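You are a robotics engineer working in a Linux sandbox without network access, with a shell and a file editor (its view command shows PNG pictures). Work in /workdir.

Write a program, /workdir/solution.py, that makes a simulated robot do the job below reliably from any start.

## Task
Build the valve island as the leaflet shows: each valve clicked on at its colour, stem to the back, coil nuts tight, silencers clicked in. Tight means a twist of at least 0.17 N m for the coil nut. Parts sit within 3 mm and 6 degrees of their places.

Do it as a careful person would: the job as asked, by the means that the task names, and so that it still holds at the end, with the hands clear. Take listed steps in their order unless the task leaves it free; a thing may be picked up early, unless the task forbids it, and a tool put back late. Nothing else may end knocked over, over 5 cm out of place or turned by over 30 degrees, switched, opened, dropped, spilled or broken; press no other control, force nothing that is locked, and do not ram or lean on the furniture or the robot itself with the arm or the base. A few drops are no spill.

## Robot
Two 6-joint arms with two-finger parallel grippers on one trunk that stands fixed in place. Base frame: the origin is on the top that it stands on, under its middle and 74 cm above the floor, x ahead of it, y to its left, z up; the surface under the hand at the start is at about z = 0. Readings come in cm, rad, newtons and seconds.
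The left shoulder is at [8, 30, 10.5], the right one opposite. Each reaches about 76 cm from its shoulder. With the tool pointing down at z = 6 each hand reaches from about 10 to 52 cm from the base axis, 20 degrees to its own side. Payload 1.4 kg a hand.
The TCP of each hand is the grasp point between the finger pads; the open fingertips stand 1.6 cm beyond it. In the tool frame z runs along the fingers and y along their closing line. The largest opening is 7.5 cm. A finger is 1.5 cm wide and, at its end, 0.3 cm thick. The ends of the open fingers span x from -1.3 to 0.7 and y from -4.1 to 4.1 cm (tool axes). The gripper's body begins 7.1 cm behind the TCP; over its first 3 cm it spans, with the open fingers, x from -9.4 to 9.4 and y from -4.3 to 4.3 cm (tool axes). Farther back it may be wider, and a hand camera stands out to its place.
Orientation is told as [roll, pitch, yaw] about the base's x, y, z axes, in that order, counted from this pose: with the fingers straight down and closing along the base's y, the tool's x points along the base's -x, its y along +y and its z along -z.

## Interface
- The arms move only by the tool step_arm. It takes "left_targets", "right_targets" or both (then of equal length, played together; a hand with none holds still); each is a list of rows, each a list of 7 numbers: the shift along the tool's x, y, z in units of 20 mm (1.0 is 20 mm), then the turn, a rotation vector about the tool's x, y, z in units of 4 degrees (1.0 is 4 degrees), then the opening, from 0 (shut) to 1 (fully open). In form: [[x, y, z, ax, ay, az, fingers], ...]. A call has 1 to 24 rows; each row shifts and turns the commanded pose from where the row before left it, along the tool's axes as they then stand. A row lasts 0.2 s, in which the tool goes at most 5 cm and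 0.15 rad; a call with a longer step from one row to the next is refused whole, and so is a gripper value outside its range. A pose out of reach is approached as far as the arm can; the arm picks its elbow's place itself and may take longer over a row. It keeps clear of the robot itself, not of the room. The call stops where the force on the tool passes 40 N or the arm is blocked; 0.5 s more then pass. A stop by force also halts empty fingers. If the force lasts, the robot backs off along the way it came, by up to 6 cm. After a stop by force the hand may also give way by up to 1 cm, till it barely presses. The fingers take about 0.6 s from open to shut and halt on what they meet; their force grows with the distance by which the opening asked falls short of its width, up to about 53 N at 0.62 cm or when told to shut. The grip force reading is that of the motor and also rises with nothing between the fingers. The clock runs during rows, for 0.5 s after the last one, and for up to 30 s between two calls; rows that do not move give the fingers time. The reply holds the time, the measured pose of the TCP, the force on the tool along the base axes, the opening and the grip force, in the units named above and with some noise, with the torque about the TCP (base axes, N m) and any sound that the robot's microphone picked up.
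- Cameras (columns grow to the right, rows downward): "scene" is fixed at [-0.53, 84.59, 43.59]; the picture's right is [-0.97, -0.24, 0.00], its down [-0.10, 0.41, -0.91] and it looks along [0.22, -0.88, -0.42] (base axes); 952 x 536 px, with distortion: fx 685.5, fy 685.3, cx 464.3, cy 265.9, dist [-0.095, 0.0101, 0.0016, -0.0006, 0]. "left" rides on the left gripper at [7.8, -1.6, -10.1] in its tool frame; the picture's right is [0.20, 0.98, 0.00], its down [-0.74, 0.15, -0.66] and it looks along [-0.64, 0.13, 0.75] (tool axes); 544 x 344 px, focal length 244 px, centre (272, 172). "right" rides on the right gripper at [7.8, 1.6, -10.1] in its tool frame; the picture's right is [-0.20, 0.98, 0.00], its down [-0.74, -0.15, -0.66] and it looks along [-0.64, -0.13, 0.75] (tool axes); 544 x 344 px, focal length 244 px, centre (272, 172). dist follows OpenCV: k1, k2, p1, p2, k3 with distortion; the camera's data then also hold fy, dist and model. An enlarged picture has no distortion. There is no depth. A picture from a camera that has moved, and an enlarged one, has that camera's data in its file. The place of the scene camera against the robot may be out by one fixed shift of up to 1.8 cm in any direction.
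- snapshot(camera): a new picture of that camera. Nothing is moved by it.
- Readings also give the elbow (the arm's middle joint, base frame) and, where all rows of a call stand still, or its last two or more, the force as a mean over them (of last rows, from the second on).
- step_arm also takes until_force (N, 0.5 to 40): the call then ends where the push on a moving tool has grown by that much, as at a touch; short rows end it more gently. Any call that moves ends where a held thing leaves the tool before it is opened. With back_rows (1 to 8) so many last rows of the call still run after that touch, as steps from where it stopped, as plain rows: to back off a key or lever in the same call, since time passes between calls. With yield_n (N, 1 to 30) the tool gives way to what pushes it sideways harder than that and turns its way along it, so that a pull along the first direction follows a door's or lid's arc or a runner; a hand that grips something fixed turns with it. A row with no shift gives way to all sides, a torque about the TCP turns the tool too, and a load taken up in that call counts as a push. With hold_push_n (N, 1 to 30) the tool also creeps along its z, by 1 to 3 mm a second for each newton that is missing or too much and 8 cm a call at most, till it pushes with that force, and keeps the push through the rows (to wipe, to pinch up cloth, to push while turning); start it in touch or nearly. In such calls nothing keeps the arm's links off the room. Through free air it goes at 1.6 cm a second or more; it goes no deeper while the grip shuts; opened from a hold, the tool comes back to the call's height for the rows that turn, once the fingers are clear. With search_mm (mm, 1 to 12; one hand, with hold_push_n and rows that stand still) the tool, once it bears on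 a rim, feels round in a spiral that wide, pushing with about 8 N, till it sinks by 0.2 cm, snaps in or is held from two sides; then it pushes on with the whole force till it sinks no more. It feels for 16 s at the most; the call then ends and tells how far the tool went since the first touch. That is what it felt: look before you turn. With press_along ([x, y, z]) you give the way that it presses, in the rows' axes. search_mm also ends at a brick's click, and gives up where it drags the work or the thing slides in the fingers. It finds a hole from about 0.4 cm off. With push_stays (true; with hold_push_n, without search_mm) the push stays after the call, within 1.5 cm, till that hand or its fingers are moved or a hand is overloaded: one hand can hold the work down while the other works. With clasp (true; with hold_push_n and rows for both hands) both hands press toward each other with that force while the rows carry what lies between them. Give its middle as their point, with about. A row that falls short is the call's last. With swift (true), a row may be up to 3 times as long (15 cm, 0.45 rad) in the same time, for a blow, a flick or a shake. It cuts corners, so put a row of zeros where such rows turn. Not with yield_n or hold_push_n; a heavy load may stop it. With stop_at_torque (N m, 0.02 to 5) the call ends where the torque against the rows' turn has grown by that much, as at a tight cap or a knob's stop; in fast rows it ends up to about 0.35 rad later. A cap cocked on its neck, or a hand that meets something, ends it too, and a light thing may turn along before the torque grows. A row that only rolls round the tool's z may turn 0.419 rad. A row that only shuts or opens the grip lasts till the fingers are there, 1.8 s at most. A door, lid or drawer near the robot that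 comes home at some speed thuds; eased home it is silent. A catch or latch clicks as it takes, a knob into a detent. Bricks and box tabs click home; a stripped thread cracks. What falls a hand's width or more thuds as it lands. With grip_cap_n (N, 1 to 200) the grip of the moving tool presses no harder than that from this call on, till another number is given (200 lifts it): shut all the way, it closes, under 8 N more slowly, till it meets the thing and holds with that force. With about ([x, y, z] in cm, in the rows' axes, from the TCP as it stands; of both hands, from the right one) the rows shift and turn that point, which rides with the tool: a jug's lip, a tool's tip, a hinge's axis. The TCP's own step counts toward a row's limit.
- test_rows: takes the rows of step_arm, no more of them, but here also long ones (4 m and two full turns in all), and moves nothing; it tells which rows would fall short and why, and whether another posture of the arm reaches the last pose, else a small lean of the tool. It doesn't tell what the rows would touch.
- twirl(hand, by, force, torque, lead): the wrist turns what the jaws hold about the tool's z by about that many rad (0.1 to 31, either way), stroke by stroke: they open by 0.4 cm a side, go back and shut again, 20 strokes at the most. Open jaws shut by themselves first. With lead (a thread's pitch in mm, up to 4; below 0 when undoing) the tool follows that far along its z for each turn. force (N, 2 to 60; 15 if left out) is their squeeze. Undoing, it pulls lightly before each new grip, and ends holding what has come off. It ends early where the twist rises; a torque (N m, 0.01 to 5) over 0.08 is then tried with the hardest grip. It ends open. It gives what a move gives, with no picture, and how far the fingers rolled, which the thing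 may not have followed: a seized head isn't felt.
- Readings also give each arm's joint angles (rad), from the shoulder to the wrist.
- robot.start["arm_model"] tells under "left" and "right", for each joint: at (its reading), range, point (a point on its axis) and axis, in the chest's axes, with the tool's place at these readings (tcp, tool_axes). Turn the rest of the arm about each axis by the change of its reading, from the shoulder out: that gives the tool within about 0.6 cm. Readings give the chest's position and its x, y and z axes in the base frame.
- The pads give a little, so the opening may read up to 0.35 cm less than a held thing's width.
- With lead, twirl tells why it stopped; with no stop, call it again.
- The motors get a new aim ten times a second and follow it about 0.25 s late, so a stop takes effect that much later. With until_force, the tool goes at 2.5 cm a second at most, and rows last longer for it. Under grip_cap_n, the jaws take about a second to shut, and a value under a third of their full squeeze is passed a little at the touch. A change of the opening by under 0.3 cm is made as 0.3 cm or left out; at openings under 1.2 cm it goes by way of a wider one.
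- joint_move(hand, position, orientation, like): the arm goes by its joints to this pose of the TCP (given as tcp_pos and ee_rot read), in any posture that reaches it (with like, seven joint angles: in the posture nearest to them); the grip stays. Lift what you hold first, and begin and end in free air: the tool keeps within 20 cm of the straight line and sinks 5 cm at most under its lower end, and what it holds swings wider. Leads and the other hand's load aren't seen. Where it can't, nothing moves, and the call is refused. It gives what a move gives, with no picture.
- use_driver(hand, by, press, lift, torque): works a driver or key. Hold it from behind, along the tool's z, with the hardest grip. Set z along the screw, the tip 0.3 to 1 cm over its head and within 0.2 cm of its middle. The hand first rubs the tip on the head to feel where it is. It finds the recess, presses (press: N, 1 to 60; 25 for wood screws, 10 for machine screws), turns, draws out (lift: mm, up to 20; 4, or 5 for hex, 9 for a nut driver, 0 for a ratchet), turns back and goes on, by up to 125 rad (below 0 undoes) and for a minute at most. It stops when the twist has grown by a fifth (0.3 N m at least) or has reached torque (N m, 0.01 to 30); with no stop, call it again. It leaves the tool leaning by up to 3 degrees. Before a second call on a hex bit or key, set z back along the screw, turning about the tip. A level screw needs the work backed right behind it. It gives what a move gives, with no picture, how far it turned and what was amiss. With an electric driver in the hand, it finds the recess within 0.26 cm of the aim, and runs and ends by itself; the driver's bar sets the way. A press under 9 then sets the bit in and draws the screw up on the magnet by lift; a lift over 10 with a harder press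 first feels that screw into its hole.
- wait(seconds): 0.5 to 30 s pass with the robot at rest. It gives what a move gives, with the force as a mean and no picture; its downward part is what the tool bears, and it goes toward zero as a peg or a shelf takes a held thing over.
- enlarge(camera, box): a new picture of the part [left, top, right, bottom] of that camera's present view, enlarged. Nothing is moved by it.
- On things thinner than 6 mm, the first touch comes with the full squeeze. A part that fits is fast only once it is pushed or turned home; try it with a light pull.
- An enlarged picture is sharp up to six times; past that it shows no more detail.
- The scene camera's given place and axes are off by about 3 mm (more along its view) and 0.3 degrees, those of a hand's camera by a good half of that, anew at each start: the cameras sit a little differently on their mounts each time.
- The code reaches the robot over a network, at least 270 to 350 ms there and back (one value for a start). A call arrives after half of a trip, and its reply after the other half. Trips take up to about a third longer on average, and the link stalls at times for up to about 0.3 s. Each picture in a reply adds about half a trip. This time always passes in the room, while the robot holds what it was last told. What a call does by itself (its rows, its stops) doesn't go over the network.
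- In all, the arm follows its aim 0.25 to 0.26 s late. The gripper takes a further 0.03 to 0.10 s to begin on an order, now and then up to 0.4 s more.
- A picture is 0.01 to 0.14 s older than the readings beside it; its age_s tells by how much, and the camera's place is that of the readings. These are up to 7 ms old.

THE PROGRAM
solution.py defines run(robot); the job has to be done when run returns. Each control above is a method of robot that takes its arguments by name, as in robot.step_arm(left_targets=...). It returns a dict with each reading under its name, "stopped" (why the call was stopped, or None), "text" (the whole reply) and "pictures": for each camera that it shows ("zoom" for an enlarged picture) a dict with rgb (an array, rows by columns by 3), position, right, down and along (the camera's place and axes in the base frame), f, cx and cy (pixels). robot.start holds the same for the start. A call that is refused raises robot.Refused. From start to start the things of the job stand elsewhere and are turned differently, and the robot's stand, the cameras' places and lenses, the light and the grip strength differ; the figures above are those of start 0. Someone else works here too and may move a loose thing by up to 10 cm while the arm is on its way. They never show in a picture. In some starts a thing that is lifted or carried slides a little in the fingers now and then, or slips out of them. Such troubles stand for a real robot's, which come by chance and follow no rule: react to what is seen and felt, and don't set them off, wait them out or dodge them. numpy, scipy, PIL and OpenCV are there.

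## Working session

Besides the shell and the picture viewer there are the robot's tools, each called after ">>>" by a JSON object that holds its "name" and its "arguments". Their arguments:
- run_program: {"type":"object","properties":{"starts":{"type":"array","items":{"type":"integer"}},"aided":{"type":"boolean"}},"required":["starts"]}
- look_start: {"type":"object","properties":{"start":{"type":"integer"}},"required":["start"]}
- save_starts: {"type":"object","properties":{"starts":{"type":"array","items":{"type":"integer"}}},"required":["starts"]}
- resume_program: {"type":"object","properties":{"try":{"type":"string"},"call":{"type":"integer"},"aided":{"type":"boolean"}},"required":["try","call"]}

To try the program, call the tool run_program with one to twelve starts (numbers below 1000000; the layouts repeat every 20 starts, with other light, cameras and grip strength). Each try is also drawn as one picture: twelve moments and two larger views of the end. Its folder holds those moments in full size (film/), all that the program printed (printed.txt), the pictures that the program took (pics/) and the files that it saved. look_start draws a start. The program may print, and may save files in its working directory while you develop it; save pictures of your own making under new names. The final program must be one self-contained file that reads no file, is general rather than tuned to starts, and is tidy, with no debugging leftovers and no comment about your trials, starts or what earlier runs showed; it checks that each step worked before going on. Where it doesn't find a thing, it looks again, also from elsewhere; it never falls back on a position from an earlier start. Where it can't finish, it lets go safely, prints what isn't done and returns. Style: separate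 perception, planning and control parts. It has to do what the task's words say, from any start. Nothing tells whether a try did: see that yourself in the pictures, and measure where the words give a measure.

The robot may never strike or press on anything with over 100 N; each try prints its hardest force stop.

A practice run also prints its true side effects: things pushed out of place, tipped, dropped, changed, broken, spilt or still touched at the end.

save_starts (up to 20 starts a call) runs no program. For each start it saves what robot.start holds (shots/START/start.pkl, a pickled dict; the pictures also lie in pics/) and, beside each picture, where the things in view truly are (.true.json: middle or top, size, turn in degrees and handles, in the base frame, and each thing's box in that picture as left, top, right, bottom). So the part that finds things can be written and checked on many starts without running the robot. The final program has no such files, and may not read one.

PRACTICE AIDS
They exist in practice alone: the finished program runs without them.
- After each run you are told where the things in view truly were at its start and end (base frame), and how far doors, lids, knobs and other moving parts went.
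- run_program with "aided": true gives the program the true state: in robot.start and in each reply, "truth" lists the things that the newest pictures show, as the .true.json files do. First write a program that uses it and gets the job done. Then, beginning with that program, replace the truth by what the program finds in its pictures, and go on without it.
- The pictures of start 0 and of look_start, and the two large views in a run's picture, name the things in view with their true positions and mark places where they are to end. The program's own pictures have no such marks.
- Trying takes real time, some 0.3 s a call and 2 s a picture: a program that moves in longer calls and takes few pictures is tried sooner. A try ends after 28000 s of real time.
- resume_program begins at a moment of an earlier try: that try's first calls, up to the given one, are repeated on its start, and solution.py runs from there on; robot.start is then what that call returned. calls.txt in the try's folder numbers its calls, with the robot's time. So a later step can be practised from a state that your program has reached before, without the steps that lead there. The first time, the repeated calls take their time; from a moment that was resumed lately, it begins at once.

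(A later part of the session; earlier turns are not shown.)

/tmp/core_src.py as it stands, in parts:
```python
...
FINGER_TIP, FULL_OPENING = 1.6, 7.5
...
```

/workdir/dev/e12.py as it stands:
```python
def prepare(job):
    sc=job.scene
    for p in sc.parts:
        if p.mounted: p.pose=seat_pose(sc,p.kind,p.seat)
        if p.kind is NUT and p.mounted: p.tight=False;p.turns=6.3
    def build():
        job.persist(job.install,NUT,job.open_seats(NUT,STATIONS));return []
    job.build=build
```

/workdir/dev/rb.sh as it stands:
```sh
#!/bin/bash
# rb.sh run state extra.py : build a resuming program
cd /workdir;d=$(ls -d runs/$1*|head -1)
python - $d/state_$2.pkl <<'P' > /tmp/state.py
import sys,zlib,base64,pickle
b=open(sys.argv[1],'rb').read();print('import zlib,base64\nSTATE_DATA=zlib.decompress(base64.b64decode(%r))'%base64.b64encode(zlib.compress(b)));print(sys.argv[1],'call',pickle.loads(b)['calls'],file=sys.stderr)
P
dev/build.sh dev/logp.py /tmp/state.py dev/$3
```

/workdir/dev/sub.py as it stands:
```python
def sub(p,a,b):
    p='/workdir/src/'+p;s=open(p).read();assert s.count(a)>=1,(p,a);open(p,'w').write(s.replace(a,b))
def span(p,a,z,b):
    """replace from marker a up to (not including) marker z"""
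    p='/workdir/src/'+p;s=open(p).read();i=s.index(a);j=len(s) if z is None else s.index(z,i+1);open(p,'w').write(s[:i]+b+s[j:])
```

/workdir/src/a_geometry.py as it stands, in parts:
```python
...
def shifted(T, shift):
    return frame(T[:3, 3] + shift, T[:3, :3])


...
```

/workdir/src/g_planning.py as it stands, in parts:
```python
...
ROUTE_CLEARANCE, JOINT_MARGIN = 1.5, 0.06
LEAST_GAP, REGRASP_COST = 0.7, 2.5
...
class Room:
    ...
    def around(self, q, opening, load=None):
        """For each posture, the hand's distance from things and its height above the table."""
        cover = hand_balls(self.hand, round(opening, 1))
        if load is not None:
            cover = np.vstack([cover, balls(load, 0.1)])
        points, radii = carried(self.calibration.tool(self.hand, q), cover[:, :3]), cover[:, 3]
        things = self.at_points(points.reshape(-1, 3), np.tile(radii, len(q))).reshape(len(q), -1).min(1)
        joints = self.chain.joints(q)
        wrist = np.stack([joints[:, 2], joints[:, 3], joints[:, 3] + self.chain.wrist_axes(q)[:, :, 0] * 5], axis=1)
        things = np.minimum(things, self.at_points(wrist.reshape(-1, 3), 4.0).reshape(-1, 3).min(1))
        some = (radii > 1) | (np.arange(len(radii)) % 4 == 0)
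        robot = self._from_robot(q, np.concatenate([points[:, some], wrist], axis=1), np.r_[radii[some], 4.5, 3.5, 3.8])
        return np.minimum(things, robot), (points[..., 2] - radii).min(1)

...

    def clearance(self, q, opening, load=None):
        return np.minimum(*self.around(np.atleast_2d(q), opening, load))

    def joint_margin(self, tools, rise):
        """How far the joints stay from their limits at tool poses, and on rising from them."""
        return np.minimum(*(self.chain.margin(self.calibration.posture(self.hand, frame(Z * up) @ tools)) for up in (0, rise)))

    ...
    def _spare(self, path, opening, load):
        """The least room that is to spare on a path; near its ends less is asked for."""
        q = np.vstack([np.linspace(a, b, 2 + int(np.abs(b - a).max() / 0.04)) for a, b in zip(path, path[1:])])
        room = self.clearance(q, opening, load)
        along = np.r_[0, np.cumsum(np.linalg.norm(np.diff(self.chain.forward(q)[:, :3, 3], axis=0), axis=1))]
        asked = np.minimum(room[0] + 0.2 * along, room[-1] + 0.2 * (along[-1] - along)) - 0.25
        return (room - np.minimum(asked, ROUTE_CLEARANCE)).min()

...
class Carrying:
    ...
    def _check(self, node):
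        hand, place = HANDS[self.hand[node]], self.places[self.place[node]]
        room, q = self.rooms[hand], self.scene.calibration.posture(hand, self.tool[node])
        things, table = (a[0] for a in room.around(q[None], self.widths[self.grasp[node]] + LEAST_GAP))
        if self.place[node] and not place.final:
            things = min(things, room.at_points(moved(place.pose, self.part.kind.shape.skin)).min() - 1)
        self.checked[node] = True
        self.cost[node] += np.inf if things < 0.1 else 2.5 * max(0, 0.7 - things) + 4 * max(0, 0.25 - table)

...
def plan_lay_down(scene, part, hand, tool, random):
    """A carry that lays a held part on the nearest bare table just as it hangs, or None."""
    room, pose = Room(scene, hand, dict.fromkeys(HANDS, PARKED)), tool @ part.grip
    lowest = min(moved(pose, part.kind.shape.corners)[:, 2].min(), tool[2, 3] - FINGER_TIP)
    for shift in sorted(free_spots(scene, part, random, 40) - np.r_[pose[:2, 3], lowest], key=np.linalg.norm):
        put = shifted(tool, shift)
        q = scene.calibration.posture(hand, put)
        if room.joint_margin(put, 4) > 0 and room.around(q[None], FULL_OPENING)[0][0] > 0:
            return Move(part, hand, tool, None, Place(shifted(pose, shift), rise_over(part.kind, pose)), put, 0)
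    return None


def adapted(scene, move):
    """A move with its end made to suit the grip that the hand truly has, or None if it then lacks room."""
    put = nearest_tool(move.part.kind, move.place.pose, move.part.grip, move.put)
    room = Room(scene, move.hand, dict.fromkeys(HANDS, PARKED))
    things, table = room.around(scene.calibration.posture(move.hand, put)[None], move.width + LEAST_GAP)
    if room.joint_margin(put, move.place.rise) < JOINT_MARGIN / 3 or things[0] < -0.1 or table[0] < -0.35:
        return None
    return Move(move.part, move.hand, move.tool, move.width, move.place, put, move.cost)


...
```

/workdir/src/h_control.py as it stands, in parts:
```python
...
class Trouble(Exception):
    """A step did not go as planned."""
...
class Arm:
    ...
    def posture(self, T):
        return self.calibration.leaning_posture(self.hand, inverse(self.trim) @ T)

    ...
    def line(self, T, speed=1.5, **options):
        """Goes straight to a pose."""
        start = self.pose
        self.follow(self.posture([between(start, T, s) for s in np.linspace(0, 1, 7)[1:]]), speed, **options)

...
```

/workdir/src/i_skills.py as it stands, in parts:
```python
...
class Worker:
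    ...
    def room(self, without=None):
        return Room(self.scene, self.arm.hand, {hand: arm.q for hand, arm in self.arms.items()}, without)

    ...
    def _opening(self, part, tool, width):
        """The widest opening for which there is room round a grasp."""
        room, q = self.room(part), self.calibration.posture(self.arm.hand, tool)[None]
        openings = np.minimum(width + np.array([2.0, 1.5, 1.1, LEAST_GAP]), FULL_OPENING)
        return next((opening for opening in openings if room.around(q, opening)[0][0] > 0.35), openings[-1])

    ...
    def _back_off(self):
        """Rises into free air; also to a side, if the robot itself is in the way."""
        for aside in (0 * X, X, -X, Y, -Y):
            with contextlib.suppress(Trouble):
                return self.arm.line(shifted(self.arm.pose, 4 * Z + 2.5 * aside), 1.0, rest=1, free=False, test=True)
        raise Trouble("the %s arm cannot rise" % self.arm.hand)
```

```bash
cd /workdir/dev; python - <<'E'
from sub import *
sub('i_skills.py','''rest=1, free=False, test=True)
        raise Trouble("the %s arm cannot rise" % self.arm.hand)''','''rest=1, free=False, test=True)
                return''')
sub('i_skills.py','return self.arm.line(shifted(self.arm.pose, 4 * Z + 2.5','self.arm.line(shifted(self.arm.pose, 4 * Z + 2.5')
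sub('g_planning.py','''"""For each posture, the hand's distance from things and its height above the table."""''','''"""For each posture, the hand's distance from things, its height above the table and its distance from the arms."""''')
sub('g_planning.py','return np.minimum(things, robot), (points[..., 2] - radii).min(1)','return np.array([things, (points[..., 2] - radii).min(1), robot])')
sub('g_planning.py','''    def clearance(self, q, opening, load=None):
        return np.minimum(*self.around(np.atleast_2d(q), opening, load))''','''    def clearance(self, q, opening):
        return self.around(np.atleast_2d(q), opening).min(0)''')
sub('g_planning.py','''        room = self.clearance(q, opening, load)
''','''        room = self.around(q, opening, load)
''')
sub('g_planning.py','np.minimum(room[0] + 0.2 * along, room[-1] + 0.2 * (along[-1] - along))','np.minimum(room[:, :1] + 0.2 * along, room[:, -1:] + 0.2 * (along[-1] - along))')
sub('g_planning.py','''        things, table = (a[0] for a in room.around(q[None], self.widths[self.grasp[node]] + LEAST_GAP))
''','''        things, table, arms = room.around(q[None], self.widths[self.grasp[node]] + LEAST_GAP)[:, 0]
        things = min(things, arms)
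''')
sub('g_planning.py','room.around(q[None], FULL_OPENING)[0][0] > 0:','room.around(q[None], FULL_OPENING)[::2].min() > 0:')
sub('g_planning.py','''    things, table = room.around(scene.calibration.posture(move.hand, put)[None], move.width + LEAST_GAP)
    if room.joint_margin(put, move.place.rise) < JOINT_MARGIN / 3 or things[0] < -0.1 or table[0] < -0.35:''','''    things, table, arms = room.around(scene.calibration.posture(move.hand, put)[None], move.width + LEAST_GAP)[:, 0]
    if room.joint_margin(put, move.place.rise) < JOINT_MARGIN / 3 or min(things, arms) < -0.1 or table < -0.35:''')
sub('i_skills.py','room.around(q, opening)[0][0] > 0.35','room.around(q, opening)[0, 0] > 0.35')
E
cd ..; grep -n "around(\|clearance(" src/*.py | cut -c1-140; dev/rb.sh 031_start11 p10 e12.py
```

```text
src/g_planning.py:63:    def around(self, q, opening, load=None):
src/g_planning.py:86:    def clearance(self, q, opening):
src/g_planning.py:87:        return self.around(np.atleast_2d(q), opening).min(0)
src/g_planning.py:101:        room = self.around(q, opening, load)
src/g_planning.py:144:            if worth[i].mean() - effort[i] > best[0] and self.clearance(q[i], opening)[0] > 2:
src/g_planning.py:243:        things, table, arms = room.around(q[None], self.widths[self.grasp[node]] + LEAST_GAP)[:, 0]
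src/g_planning.py:336:        if room.joint_margin(put, 4) > 0 and room.around(q[None], FULL_OPENING)[::2].min() > 0:
src/g_planning.py:345:    things, table, arms = room.around(scene.calibration.posture(move.hand, put)[None], move.width + LEAST_GAP)[:, 0]
src/g_planning.py:409:        worth = np.minimum(room.joint_margin(tools, 5), 0.3 * room.clearance(scene.calibration.posture(hand, tools), o
src/i_skills.py:180:        return next((opening for opening in openings if room.around(q, opening)[0, 0] > 0.35), openings[-1])
src/i_skills.py:248:        if self.room().clearance(arm.q, arm.width)[0] < ROUTE_CLEARANCE:runs/031_start11/state_p10.pkl call 528
```

>>> {"name": "resume_program", "arguments": {"try": "031_start11", "call": 528, "aided": true}}

```text
start 11: the program ran to its end; ended at 1520 s after 186 calls; force stops 0; side effects: none; picture: runs/035_start11/film.png
truly, at the start (base frame, cm): black gasket middle [38.2, 8.8, 1.6], turned -90.0 degrees; solenoid coil middle [5.7, -14.1, 1.4], turned 161.0 degrees; black gasket middle [38.2, 2.8, 1.6], turned -90.0 degrees; solenoid coil middle [36.7, -24.1, 1.4], turned 107.0 degrees; black gasket middle [38.2, -3.2, 1.6], turned -90.0 degrees; red valve middle [30.3, -6.4, 1.6], turned 97.0 degrees; coil nut middle [22.9, 15.1, 0.7], turned 178.0 degrees; yellow valve middle [29.7, 10.4, 1.6], turned 100.0 degrees; coil nut middle [12.2, 9.9, 0.7], turned 90.0 degrees; blue valve middle [28.9, 1.6, 3.4], turned -73.0 degrees; coil nut middle [27.4, 22.1, 0.7], turned 48.0 degrees; silencer middle [41.8, -8.0, 0.9], turned -79.0 degrees; silencer middle [33.0, -18.7, 0.9], turned 6.0 degrees; valve ball middle [33.7, 36.0, 2.1], turned -90.0 degrees; valve ball middle [33.7, 40.4,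 2.1], turned -90.0 degrees; red gasket middle [33.7, 45.4, 1.6], turned -90.0 degrees
truly, at the end (base frame, cm): black gasket middle [19.2, -2.2, 2.8], turned -89.0 degrees; solenoid coil middle [20.2, 3.6, 7.4], turned -90.0 degrees; black gasket middle [19.2, 3.6, 2.8], turned -91.0 degrees; solenoid coil middle [20.2, -2.2, 7.4], turned -90.0 degrees; black gasket middle [19.2, -8.0, 2.8], turned -90.0 degrees; solenoid coil middle [20.4, -8.2, 7.5], turned -97.0 degrees; red valve middle [19.2, 3.6, 6.4], turned -90.0 degrees; coil nut middle [22.9, 15.1, 0.7], turned 178.0 degrees; yellow valve middle [19.2, -2.2, 6.4], turned -90.0 degrees; coil nut middle [20.5, -8.2, 9.5], turned -39.0 degrees; blue valve middle [19.3, -8.1, 6.5], turned -91.0 degrees; coil nut middle [27.4, 22.1, 0.7], turned 48.0 degrees; silencer middle [33.0, -18.7, 0.9], turned 6.0 degrees; filter bowl middle [15.7, -52.0, 8.2], turned -90.0 degrees; bowl guard middle [15.7, -52.0, 7.7], turned -90.0 degrees; clogged element middle [15.7, -52.0, 6.9], turned -90.0 degrees
Not done: the right arm was stopped: stopped in row 1 (right hand): the held thing left the tool; the commanded pose is now the measured one; not mounted: 3 x coil nut; not mounted: 2 x silencer
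```

```bash
cd /workdir; grep -v "every row" runs/035*/log.txt | cut -c1-190
```

```text
[0 c529 p93]   off seat coil nut q 0.88 0.89 share 1.00 [ 0.04 -0.03  0.03  0.35  0.31 -0.01] TRUTH [20.2, -8.0, 9.4] yaw -29.0 tilt 0 err [0.19 0.02 0.08]
[1178 c536 p94]    twist 0.11 False 6.40 lead 0.008 2.3 [-0.07  0.03  0.42]
[1181 c537 p94]    twist 0.26 True 6.49 lead 0.020 2.26 [-0.15  0.26  0.44]
[1183 c539 p94]    twist 0.53 True 6.50 lead 0.039 2.24 [-0.12  0.23  0.45]
[1184 c540 p94]    twist 0.50 True 6.51 lead 0.043 2.24 [-0.11  0.27  0.44]
[1190 c543 p94] tighten right 84 True [0.   0.   0.43 0.4 ] 6.506901426019463
[1190 c544 p95]   off seat coil nut q 0.83 0.85 share 1.00 [ 0.03 -0.04  0.04  0.35 -0.25 -0.  ] TRUTH [20.2, -8.0, 9.4] yaw -33.0 tilt 0 err [0.18 0.01 0.09]
[1190 c545 p96]   off seat coil q 0.89 0.90 share 0.47 [ 0.04 -0.04 -0.1  -0.6   0.5  -7.5 ] TRUTH [20.2, -8.1, 7.4] yaw -98.0 tilt 0 err [ 0.21  0.13 -0.1 ]
[1213 c556 p97] TROUBLE a coil has turned on its stem
[1213 c557 p98]   off seat coil nut q 0.88 0.87 share 1.00 [-0.02  0.06  0.1  -0.64  0.04  0.01] TRUTH [20.2, -8.0, 9.5] yaw -31.0 tilt 0 err [0.15 0.11 0.05]
[1232 c564 p99]    twist 0.14 False 6.60 lead 0.012 2.3 [-0.02  0.04  0.53]
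[1235 c565 p99]    twist 0.25 False 6.70 lead 0.027 2.26 [-0.08  0.23  0.48]
[1238 c566 p99]    STOPPED step_arm stopped in row 8 (right hand): the held thing left the tool; the commanded pose is now the measured one
[1238 c566 p99] TROUBLE the right arm was stopped: stopped in row 8 (right hand): the held thing left the tool; the commanded pose is now the measured one
[1243 c571 p100]   off seat coil nut q 0.65 0.74 share 1.00 [-0.02 -0.32  0.15  3.66 -0.03 -0.37] TRUTH [20.2, -8.4, 9.5] yaw -32.0 tilt 4 err [0.14 0.08 0.1 ]
[1257 c577 p101]    twist 0.16 False 6.79 lead 0.031 2.3 [ 0.08 -0.06  0.52]
[1260 c578 p101]    twist 0.32 True 6.89 lead 0.044 2.26 [-0.12  0.16  0.5 ]
[1262 c580 p101]    twist 0.58 True 6.90 lead 0.062 2.24 [-0.08  0.18  0.49]
[1264 c581 p101]    twist 0.49 True 6.90 lead 0.066 2.24 [-0.09  0.19  0.49]
[1269 c584 p101] tighten right 84 True [0.   0.   0.45 0.36] 6.9047887837492015
[1269 c585 p102]   off seat coil nut q 0.85 0.85 share 1.00 [-0.   -0.05  0.02  0.35 -0.33  0.01] TRUTH [20.2, -8.1, 9.5] yaw -36.0 tilt 0 err [ 0.15  0.09 -0.03]
[1269 c586 p103]   off seat coil q 0.87 0.88 share 0.48 [ 0.02 -0.05 -0.05 -0.25  0.51 -7.05] TRUTH [20.2, -8.1, 7.5] yaw -98.0 tilt 0 err [ 0.19  0.1  -0.15]
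[1295 c599 p104] TROUBLE a coil has turned on its stem
[1295 c600 p105]   off seat coil nut q 0.86 0.87 share 1.00 [-0.03  0.07  0.16 -0.67 -0.42  0.02] TRUTH [20.2, -8.0, 9.5] yaw -33.0 tilt 0 err [0.13 0.11 0.11]
[1315 c607 p106]    twist 0.23 False 7.00 lead 0.034 2.3 [-0.07  0.06  0.4 ]
[1317 c608 p106]    twist 0.28 True 7.10 lead 0.034 2.22 [-0.12  0.25  0.45]
[1320 c610 p106]    twist 0.49 True 7.10 lead 0.057 2.19 [-0.11  0.28  0.44]
[1321 c611 p106]    twist 0.48 True 7.11 lead 0.059 2.2 [-0.11  0.3   0.44]
[1326 c614 p106] tighten right 84 True [0.   0.   0.39 0.38] 7.111690209768665
[1326 c615 p107]   off seat coil nut q 0.86 0.86 share 1.00 [ 0.02 -0.06  0.08  0.7  -0.17 -0.02] TRUTH [20.2, -8.1, 9.5] yaw -37.0 tilt 0 err [0.18 0.07 0.03]
[1326 c616 p108]   off seat coil q 0.87 0.87 share 0.47 [ 0.03 -0.05 -0.06 -0.34  0.52 -7.12] TRUTH [20.2, -8.1, 7.5] yaw -98.0 tilt 0 err [ 0.21  0.1  -0.16]
[1349 c627 p109] TROUBLE a coil has turned on its stem
[1349 c628 p110]   off seat coil nut q 0.87 0.87 share 1.00 [-0.02  0.06  0.13 -0.59 -0.1   0.01] TRUTH [20.2, -8.0, 9.5] yaw -34.0 tilt 0 err [0.14 0.1  0.08]
[1370 c635 p111]    twist 0.18 False 7.21 lead 0.024 2.3 [-0.02  0.05  0.56]
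[1372 c636 p111]    twist 0.32 True 7.30 lead 0.043 2.24 [ 0.05 -0.05  0.53]
[1375 c638 p111]    twist 0.61 True 7.31 lead 0.063 2.22 [0.02 0.05 0.46]
[1376 c639 p111]    twist 0.57 True 7.32 lead 0.068 2.24 [0.04 0.04 0.46]
[1381 c642 p111] tighten right 84 True [0.   0.   0.47 0.43] 7.318591635788128
[1381 c643 p112]   off seat coil nut q 0.87 0.87 share 1.00 [ 0.04 -0.03  0.03  0.29 -0.09 -0.01] TRUTH [20.2, -8.0, 9.5] yaw -38.0 tilt 0 err [ 0.21 -0.   -0.02]
[1381 c644 p113]   off seat coil q 0.87 0.86 share 0.48 [ 0.03 -0.06 -0.05 -0.47  1.1  -6.81] TRUTH [20.2, -8.1, 7.4] yaw -98.0 tilt 0 err [ 0.23  0.09 -0.05]
[1404 c655 p114] TROUBLE a coil has turned on its stem
[1404 c656 p115]   off seat coil nut q 0.86 0.86 share 1.00 [-0.01  0.05  0.1  -0.44  0.03  0.  ] TRUTH [20.2, -8.0, 9.5] yaw -35.0 tilt 0 err [0.17 0.08 0.05]
[1424 c663 p116]    twist 0.23 False 7.41 lead 0.034 2.28 [-0.3   0.23  0.36]
[1427 c664 p116]    STOPPED step_arm stopped in row 6 (right hand): the held thing left the tool; the commanded pose is now the measured one
[1427 c664 p116] TROUBLE the right arm was stopped: stopped in row 6 (right hand): the held thing left the tool; the commanded pose is now the measured one
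[1432 c669 p117]   off seat coil nut q 0.75 0.83 share 1.00 [ 0.03 -0.26  0.1   2.96 -0.05 -0.39] TRUTH [20.2, -8.3, 9.5] yaw -37.0 tilt 3 err [0.2  0.03 0.05]
[1445 c675 p118]    twist 0.23 False 7.51 lead 0.034 2.3 [-0.03  0.12  0.62]
[1447 c676 p118]    twist 0.35 True 7.61 lead 0.050 2.22 [-0.02  0.09  0.59]
[1450 c678 p118]    twist 0.64 True 7.61 lead 0.078 2.2 [0.   0.11 0.57]
[1451 c679 p118]    twist 0.64 True 7.62 lead 0.075 2.24 [0.07 0.1  0.57]
[1456 c682 p118] tighten right 84 True [0.   0.   0.54 0.54] 7.620986027662729
[1456 c683 p119]   off seat coil nut q 0.85 0.85 share 1.00 [ 0.04 -0.04  0.04  0.4   0.16  0.03] TRUTH [20.2, -8.0, 9.5] yaw -39.0 tilt 0 err [ 0.21 -0.02 -0.01]
[1456 c684 p120]   off seat coil q 0.87 0.85 share 0.48 [ 0.04 -0.04 -0.08  0.7   0.81 -6.79] TRUTH [20.3, -8.1, 7.4] yaw -97.0 tilt 0 err [ 0.13  0.07 -0.08]
[1478 c694 p121] TROUBLE a coil has turned on its stem
[1478 c695 p122]   off seat coil nut q 0.86 0.86 share 1.00 [-0.01  0.07  0.17 -0.22 -0.22 -0.01] TRUTH [20.2, -8.0, 9.5] yaw -37.0 tilt 0 err [0.17 0.09 0.12]
[1497 c702 p123]    twist 0.25 True 7.72 lead 0.037 2.28 [-0.28  0.25  0.45]
[1500 c704 p123]    twist 0.39 True 7.72 lead 0.043 2.26 [-0.3   0.28  0.45]
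[1501 c705 p123]    twist -0.08 True 7.73 lead 0.012 2.19 [-0.3   0.36  0.43]
[1502 c706 p123]    twist 0.00 True 7.74 lead 0.013 2.17 [-0.32  0.35  0.44]
[1503 c707 p123]    twist 0.03 True 7.75 lead 0.016 2.15 [-0.33  0.39  0.44]
[1504 c708 p123]    twist 0.08 True 7.76 lead 0.022 2.13 [-0.32  0.41  0.47]
[1505 c709 p123]    twist 0.14 True 7.76 lead 0.023 2.11 [-0.35  0.5   0.46]
[1507 c710 p123]    STOPPED step_arm stopped in row 1 (right hand): the held thing left the tool; the commanded pose is now the measured one
[1507 c710 p123] TROUBLE the right arm was stopped: stopped in row 1 (right hand): the held thing left the tool; the commanded pose is now the measured one
[1519 c714 p123] END real 151 s cpu 6
```

```bash
cd /workdir; ls; wc -l src/*; cat dev/build.sh; cat dev/rb.sh; cat dev/sum.sh
```

```text
__pycache__
dev
layouts.txt
pics
runs
shots
solution.py
src
start0
v
   296 src/a_geometry.py
   143 src/b_models.py
   242 src/c_vision.py
   203 src/d_detect.py
   283 src/e_scene.py
   179 src/f_kinematics.py
   425 src/g_planning.py
   188 src/h_control.py
   257 src/i_skills.py
   303 src/j_fitting.py
   113 src/k_job.py
  2632 total
#!/bin/bash
# build.sh: final program.  build.sh extra...: development program with logging and extras
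cd /workdir
if [ $# -eq 0 ]; then cat src/[a-z]_*.py | grep -v '#dev$' > solution.py; else cat src/[a-z]_*.py "$@" > solution.py; fi
python -m py_compile solution.py
#!/bin/bash
# rb.sh run state extra.py : build a resuming program
cd /workdir;d=$(ls -d runs/$1*|head -1)
python - $d/state_$2.pkl <<'P' > /tmp/state.py
import sys,zlib,base64,pickle
b=open(sys.argv[1],'rb').read();print('import zlib,base64\nSTATE_DATA=zlib.decompress(base64.b64decode(%r))'%base64.b64encode(zlib.compress(b)));print(sys.argv[1],'call',pickle.loads(b)['calls'],file=sys.stderr)
P
dev/build.sh dev/logp.py /tmp/state.py dev/$3
#!/bin/bash
# sum.sh run : troubles of each start
for d in /workdir/runs/$1*; do echo "== $(basename $d): $(tail -1 $d/printed.txt | cut -c1-200) | $(grep END $d/log.txt | cut -c1-60)"; grep -E "TROUBLE|STOPPED|thud|TEXT.*reach" $d/log.txt | grep -v "every row" | cut -c1-170 | head -${2:-12}; done
```

```bash
cd /workdir; cat src/j_fitting.py
```

```text
# ======================================================================================
# Control: mounting parts on the manifold, and tightening the nuts
# ======================================================================================

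NUDGES = 0.15 * np.array([0 * X, 0 * X, X, -X, Y, -Y])
SEAT_SHIFT, SEAT_TURN = 0.22, 4 * DEG
PLACE_SHIFT, PLACE_TURN = 0.3, 6 * DEG
STRADDLE, WIDE_OF_COIL, WIDE_OF_NUT = 1.8, 4.4, 5.2
RUNNING_GRIP, TURNING_SPEED = 25, 3.4
THREAD_PITCH, FREE_TURNS, MOST_TURNS = 0.1, 5.3, 10


class TwistGauge:
    """Tells from the wrist's torque, less what it reads while the nut runs free, whether the nut seats and is tight."""

    SEATING, TIGHT = 0.13, 0.32

    def __init__(self):
        self.idle, self.firm, self.patience = [0.1], [0.0, 0.0], 0

    def note(self, reading):
        twist = reading - np.median(self.idle)
        if self.seating:
            self.firm.append(twist)
        elif twist < self.SEATING:
            self.idle.append(reading)
        self.patience = 8 if twist > self.SEATING else max(0, self.patience - 1)

    @property
    def seating(self):
        return self.patience > 0

    @property
    def tight(self):
        return np.mean(sorted(self.firm)[-2:]) > self.TIGHT


class Fitter(Worker):
    """A worker that also mounts parts."""

    def _sighted_shot(self, points):
        """A picture in which the manifold has been sighted, if possible one enlarged round points; or None."""
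        for zoom in (points, None):
            shot = self.shoot(zoom)
            if self.scene.sight_manifold(shot):
                return shot
        return None

    def see_island(self, seat, more=()):
        """Measures the hand against the manifold, from a picture round a seat."""
        shot = self._sighted_shot(np.vstack([moved(seat, CROSS * (4, 7, 3)), *more]))
        if shot is None:
            raise Trouble("the manifold was not seen")
        self.arm.trim_by(shot)
        return shot

    def _see_held_at(self, y):
        part = self.held
        self.see_grip(self.see_island(seat_pose(self.scene, part.kind, y), moved(self.arm.pose @ part.grip, part.kind.shape.corners)))

    def _goal(self, y, above, nudge=0):
        """The tool's pose that has the held part over its seat."""
        kind = self.held.kind
        return shifted(nearest_tool(kind, seat_pose(self.scene, kind, y, above), self.held.grip, self.arm.pose), nudge)

    def _height(self, y):
        """How far the held part is above its seat."""
        return (self.arm.pose @ self.held.grip - seat_pose(self.scene, self.held.kind, y))[2, 3]

    def _click(self, tool, point, most):
        """Presses ever harder at a point of the tool. Tells whether a click was heard."""
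        for force in np.arange(10, most + 1, 3):
            self.arm.press(tool, -force * Z, point)
            log("   push", force, (self.arm.pose - tool)[:3, 3], self.arm.reply[self.arm.hand + "_ft_force"], self.arm.clicked)  #dev
            if self.arm.clicked or (self.arm.pose - tool)[2, 3] < -0.3:
                break
        return self.arm.clicked

    def _lower(self, y, nudge):
        """Lines the held part up with its pins, stem or hole, and lowers it with a light push."""
        arm, entry = self.arm, self.held.kind.seat.entry
        self._see_held_at(y)
        arm.line(self._goal(y, entry + 0.35, nudge), 0.8, rest=1)
        arm.settle(self._goal(y, entry + 0.35, nudge), 0.06, tries=3)
        self._see_held_at(y)
        log("  over", err(self, arm, seat_pose(self.scene, self.held.kind, y)), truth_of(self.held, arm.pose @ self.held.grip))  #dev
        arm.settle(self._goal(y, entry + 0.35, nudge), 0.06, tries=4)
        arm.line(self._goal(y, entry - 0.5, nudge), 0.3, free=False)
        arm.press(self._goal(y, entry - 0.5), -4 * Z, self.held.grip[:3, 3])
        log("  entered", err(self, arm, seat_pose(self.scene, self.held.kind, y)), arm.reply[arm.hand + "_ft_force"])  #dev

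    def _drive(self, y):
        """Takes a lowered part as far home as its grip can. Tells whether it is on its guides."""
        arm, part, kind = self.arm, self.held, self.held.kind
        if self._height(y) > kind.seat.entry - 0.1:
            return False
        if kind is NUT:
            return self._start_thread(y)
        if kind.seat.push:
            if self._click(self._goal(y, 0), part.grip[:3, 3], 22):
                return True
            self._see_held_at(y)
        if self._height(y) > kind.seat.entry - 0.25:
            return False
        if kind is COIL:
            arm.line(self._goal(y, 0), 0.5, free=False)
            arm.press(self._goal(y, 0), -3 * Z, part.grip[:3, 3])
        return True

    def mount(self, move):
        """Puts the held part on its seat, and checks that it is home; a nut is only started on its thread."""
        arm, part, y, kind = self.arm, self.held, move.place.y, self.held.kind
        self.hover(arm.hand, plan_nut_entry(self.scene, move) if kind is NUT else move.put, move.place.rise)
        arm.clicked = False
        for nudge in NUDGES:
            self._lower(y, nudge)
            if self._drive(y):
                break
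            arm.relax()
            self.rise(1)
        else:
            raise Trouble("the %s does not go on" % kind.name)
        self.release(seat_pose(self.scene, kind, y), rise_over(kind, np.eye(4)) + 0.5)
        if kind is NUT:
            part.seat = y
        else:
            self.secure(part, y, arm.clicked or not kind.seat.push)

    def secure(self, part, y, home=True):
        """Looks whether a part sits on its seat, presses it down if it stands proud, and notes how it is left."""
        part.seat = None
        for _ in range(3):
            off = self.inspect(part, y)
            if off is None:
                self.scene.forget(part, part.middle, True)
                raise Trouble("the %s is not on its seat" % part.kind.name)
            if np.abs(off[:2]).max() > 0.4 or abs(off[5]) > SEAT_TURN:
                break
            if home and off[2] < SEAT_SHIFT and np.abs(off[3:]).max() < SEAT_TURN:
                part.seat, part.pose = y, seat_pose(self.scene, part.kind, y)
                return
            self.press_down(part, y)
            home = True
        part.mishaps += 1
        raise Trouble("the %s does not sit well" % part.kind.name)

    def inspect(self, part, y):
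        """A part's small step from its seat, seen from where the hand is or else from elsewhere; None if it is not there."""
        seat, off, best = seat_pose(self.scene, part.kind, y), None, FAIR_PART
        for attempt in range(3):
            if attempt:
                self.look_at(moved(seat, part.kind.shape.solids[0].corners), 17)
            shot = self._sighted_shot(moved(seat, CROSS * (4, 7, 4)))
            fit = shot and self.scene.fit_seated(shot, part, y)
            if fit and fit.quality > best:
                off, best = self.scene.off_seat(shot, part, y, fit), fit.quality
            if best > GOOD_PART:
                break
        return off

    def review(self):
        """Looks at every part that shows on the island, and more closely at any that seems amiss. Returns the faults."""
        def in_place(off):
            return off is not None and np.linalg.norm(off[:3]) < PLACE_SHIFT and np.linalg.norm(off[3:]) < PLACE_TURN

        scene = self.scene
        doubtful = [part for part in scene.parts if part.mounted and part.kind is not GASKET]
        shot = self.look_at(moved(scene.manifold, [(-1.5, y, z) for y in PORTS + STATIONS for z in (5, 9)]), 22, -X[None])
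        for part in list(doubtful) if shot and shot.sighted is not None else ():
            fit = scene.fit_seated(shot, part, part.seat)
            if fit.quality > GOOD_PART and in_place(scene.off_seat(shot, part, part.seat, fit)):
                doubtful.remove(part)
        return ["a %s does not seem to be in its place" % part.kind.name
                for part in doubtful if not in_place(self.inspect(part, part.seat))]

    def _come_down(self, part, y, tip, opening, yaw_step, above):
        """Brings the fingertips to some way above a height on a part at its seat. Returns the tool's pose for that height."""
        hand, tool = plan_upright(self.scene, part, y, tip, opening, yaw_step)
        if hand is None:
            raise Trouble("the %s cannot be reached on its seat" % part.kind.name)
        grasp = inverse(seat_pose(self.scene, part.kind, y)) @ tool
        self.hover(hand, tool, rise_over(part.kind, np.eye(4)), opening)
        self.see_island(seat_pose(self.scene, part.kind, y))
        tool = seat_pose(self.scene, part.kind, y) @ grasp
        self.arm.line(shifted(tool, above * Z), 1.0, rest=1)
        self.arm.settle(shifted(tool, above * Z), 0.1, tries=3)
        return tool

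    def press_down(self, part, y):
        """Presses on the top of a part with the fingertips."""
        kind = part.kind
        top, proud = kind.shape.solids[0].corners[:, 2].max(), part.pose[2, 3] - kind.seat.z
        tool = self._come_down(part, y, top, *((SHUT, 30 * DEG) if kind.round else (STRADDLE, HALF)), proud + 0.5)
        arm = self.arm
        arm.line(tool, 0.3, free=False)
        if kind.seat.push:
            arm.clicked = False
            self._click(tool, FINGER_TIP * Z, kind.seat.push)
        else:
            arm.press(tool, -5 * Z, FINGER_TIP * Z)
        arm.relax()
        self.rise(rise_over(kind, np.eye(4)))

    def square_up(self, coil, error):
        """Turns back a coil that has crept round its stem by an angle."""
        tool = self._come_down(coil, coil.seat, 1.6, WIDE_OF_COIL, QUARTER, 0)
        arm = self.arm
        arm.fingers(0, FIRM_GRIP)
        arm.line(tool @ turned(0.3 * error * Z), 0.5, rest=1, free=False)
        arm.relax()
        arm.fingers(WIDE_OF_COIL)
        self.rise(rise_over(COIL, np.eye(4)))

    def _start_thread(self, y):
        """Gives the held nut a first stroke, leaning on it lightly. Tells whether it then sits on its stem."""
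        arm, nut = self.arm, self.held
        tools = plan_first_stroke(self.scene, arm.hand, y, self._goal(y, self._height(y)))
        arm.relax()
        arm.fingers(0, RUNNING_GRIP)
        arm.follow(arm.posture(frame(-0.25 * Z) @ tools), TURNING_SPEED, free=False)
        self._see_held_at(y)
        off = (inverse(seat_pose(self.scene, NUT, y)) @ arm.pose @ nut.grip)[:3, 3]
        log("  started", len(tools), off, truth_of(nut, arm.pose @ nut.grip))  #dev
        if np.linalg.norm(off[:2]) < 0.3 and off[2] < NUT.seat.entry - 0.1:
            nut.turns = len(tools) * STROKE_STEP / FULL
            return True
        arm.follow(arm.posture(tools[::-1]), TURNING_SPEED, free=False)
        return False

    def _round_nut(self, nut, yaws, lift=0.0):
        """Tool poses for a grip on a nut, at the height to which it has come down."""
        return upright_tools(seat_pose(self.scene, NUT, nut.seat, max(0, nut.proud - 0.1)), NUT_GRIP + lift, yaws)

    def _turn(self, nut, yaws, lift, **options):
        self.arm.follow(self.arm.posture(self._round_nut(nut, yaws, lift)), TURNING_SPEED, **options)

    def _stroke(self, nut, yaws, gauge):
        """Grips the nut and turns it clockwise: lightly while it runs, and in small firm steps once it seats.

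        Returns the yaws that were passed.
        """
        arm, done = self.arm, 1
        arm.settle(self._round_nut(nut, yaws[:1])[0], 0.2, tries=4, vertical=0.8)
        arm.fingers(0, FIRM_GRIP if gauge.seating else RUNNING_GRIP)
        if abs(arm.width - 2.25) > 0.35:
            raise Trouble("the nut was not gripped well")
        while done < len(yaws) and not gauge.tight:
            seating = gauge.seating
            step = yaws[done:][:1 if seating else 12 if nut.turns > FREE_TURNS else 46]
            self._turn(nut, step, -0.05, free=False)
            turns = len(step) * STROKE_STEP / FULL
            done, nut.turns, nut.proud = done + len(step), nut.turns + turns, nut.proud - turns * THREAD_PITCH
            gauge.note(arm.twist)
            log("   twist %.2f" % arm.twist, gauge.seating, "%.2f" % nut.turns, "lead %.3f" % (arm.chain.backward(arm.aim) - arm.q)[5], arm.width, moved(inverse(seat_pose(self.scene, NUT, nut.seat)) @ arm.pose, FINGER_TIP * Z))  #dev
            if gauge.seating != seating:
                arm.fingers(0, FIRM_GRIP if gauge.seating else RUNNING_GRIP)
        if gauge.seating:
            arm.relax()
        arm.fingers(WIDE_OF_NUT)
        return yaws[:done]

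    def _measure_nut(self, nut):
        off = self.inspect(nut, nut.seat)
        if off is None or np.abs(off[:2]).max() > 0.5:
            self.scene.forget(nut, nut.middle, True)
            raise Trouble("a coil nut is not on its stem")
        nut.proud = max(0, off[2])
        nut.pose = seat_pose(self.scene, NUT, nut.seat, nut.proud)

    def _run_down(self, nut):
        """Turns a nut stroke by stroke until its twist is well over what is asked. Tells whether it came to that."""
        strokes, gauge = {hand: plan_stroke(self.scene, hand, nut.seat) for hand in HANDS}, TwistGauge()
        hand = max(HANDS, key=lambda hand: len(strokes[hand]) + 20 * (hand == self.arm.hand))
        if len(strokes[hand]) < 8:
            raise Trouble("no hand can turn a coil nut")
        yaws, limit = strokes[hand], nut.turns + MOST_TURNS
        self.hover(hand, self._round_nut(nut, yaws[:1])[0], 2.5, WIDE_OF_NUT)
        self.see_island(seat_pose(self.scene, NUT, nut.seat))
        self.arm.line(self._round_nut(nut, yaws[:1], 0.1)[0], 0.8, rest=1)
        while True:
            passed = self._stroke(nut, yaws, gauge)
            if gauge.tight or nut.turns > limit:
                break
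            self._turn(nut, passed[::-1], 0.1, rest=1)
        self.rise(2.5)
        log("tighten", hand, len(yaws), gauge.tight, np.array(gauge.firm), nut.turns)  #dev
        return gauge.tight

    def tighten(self, nut):
        """Tightens a nut, and checks that it is down and that its coil has stayed square."""
        self._measure_nut(nut)
        firm = self._run_down(nut)
        self._measure_nut(nut)
        if nut.proud > SEAT_SHIFT or not firm:
            raise Trouble("a coil nut is not tight")
        coil = next(part for part in self.scene.parts if part.kind is COIL and part.seat == nut.seat)
        off = self.inspect(coil, coil.seat)
        if off is not None and abs(off[5]) > SEAT_TURN:
            self.square_up(coil, off[5])
            raise Trouble("a coil has turned on its stem")
        nut.tight = True
```

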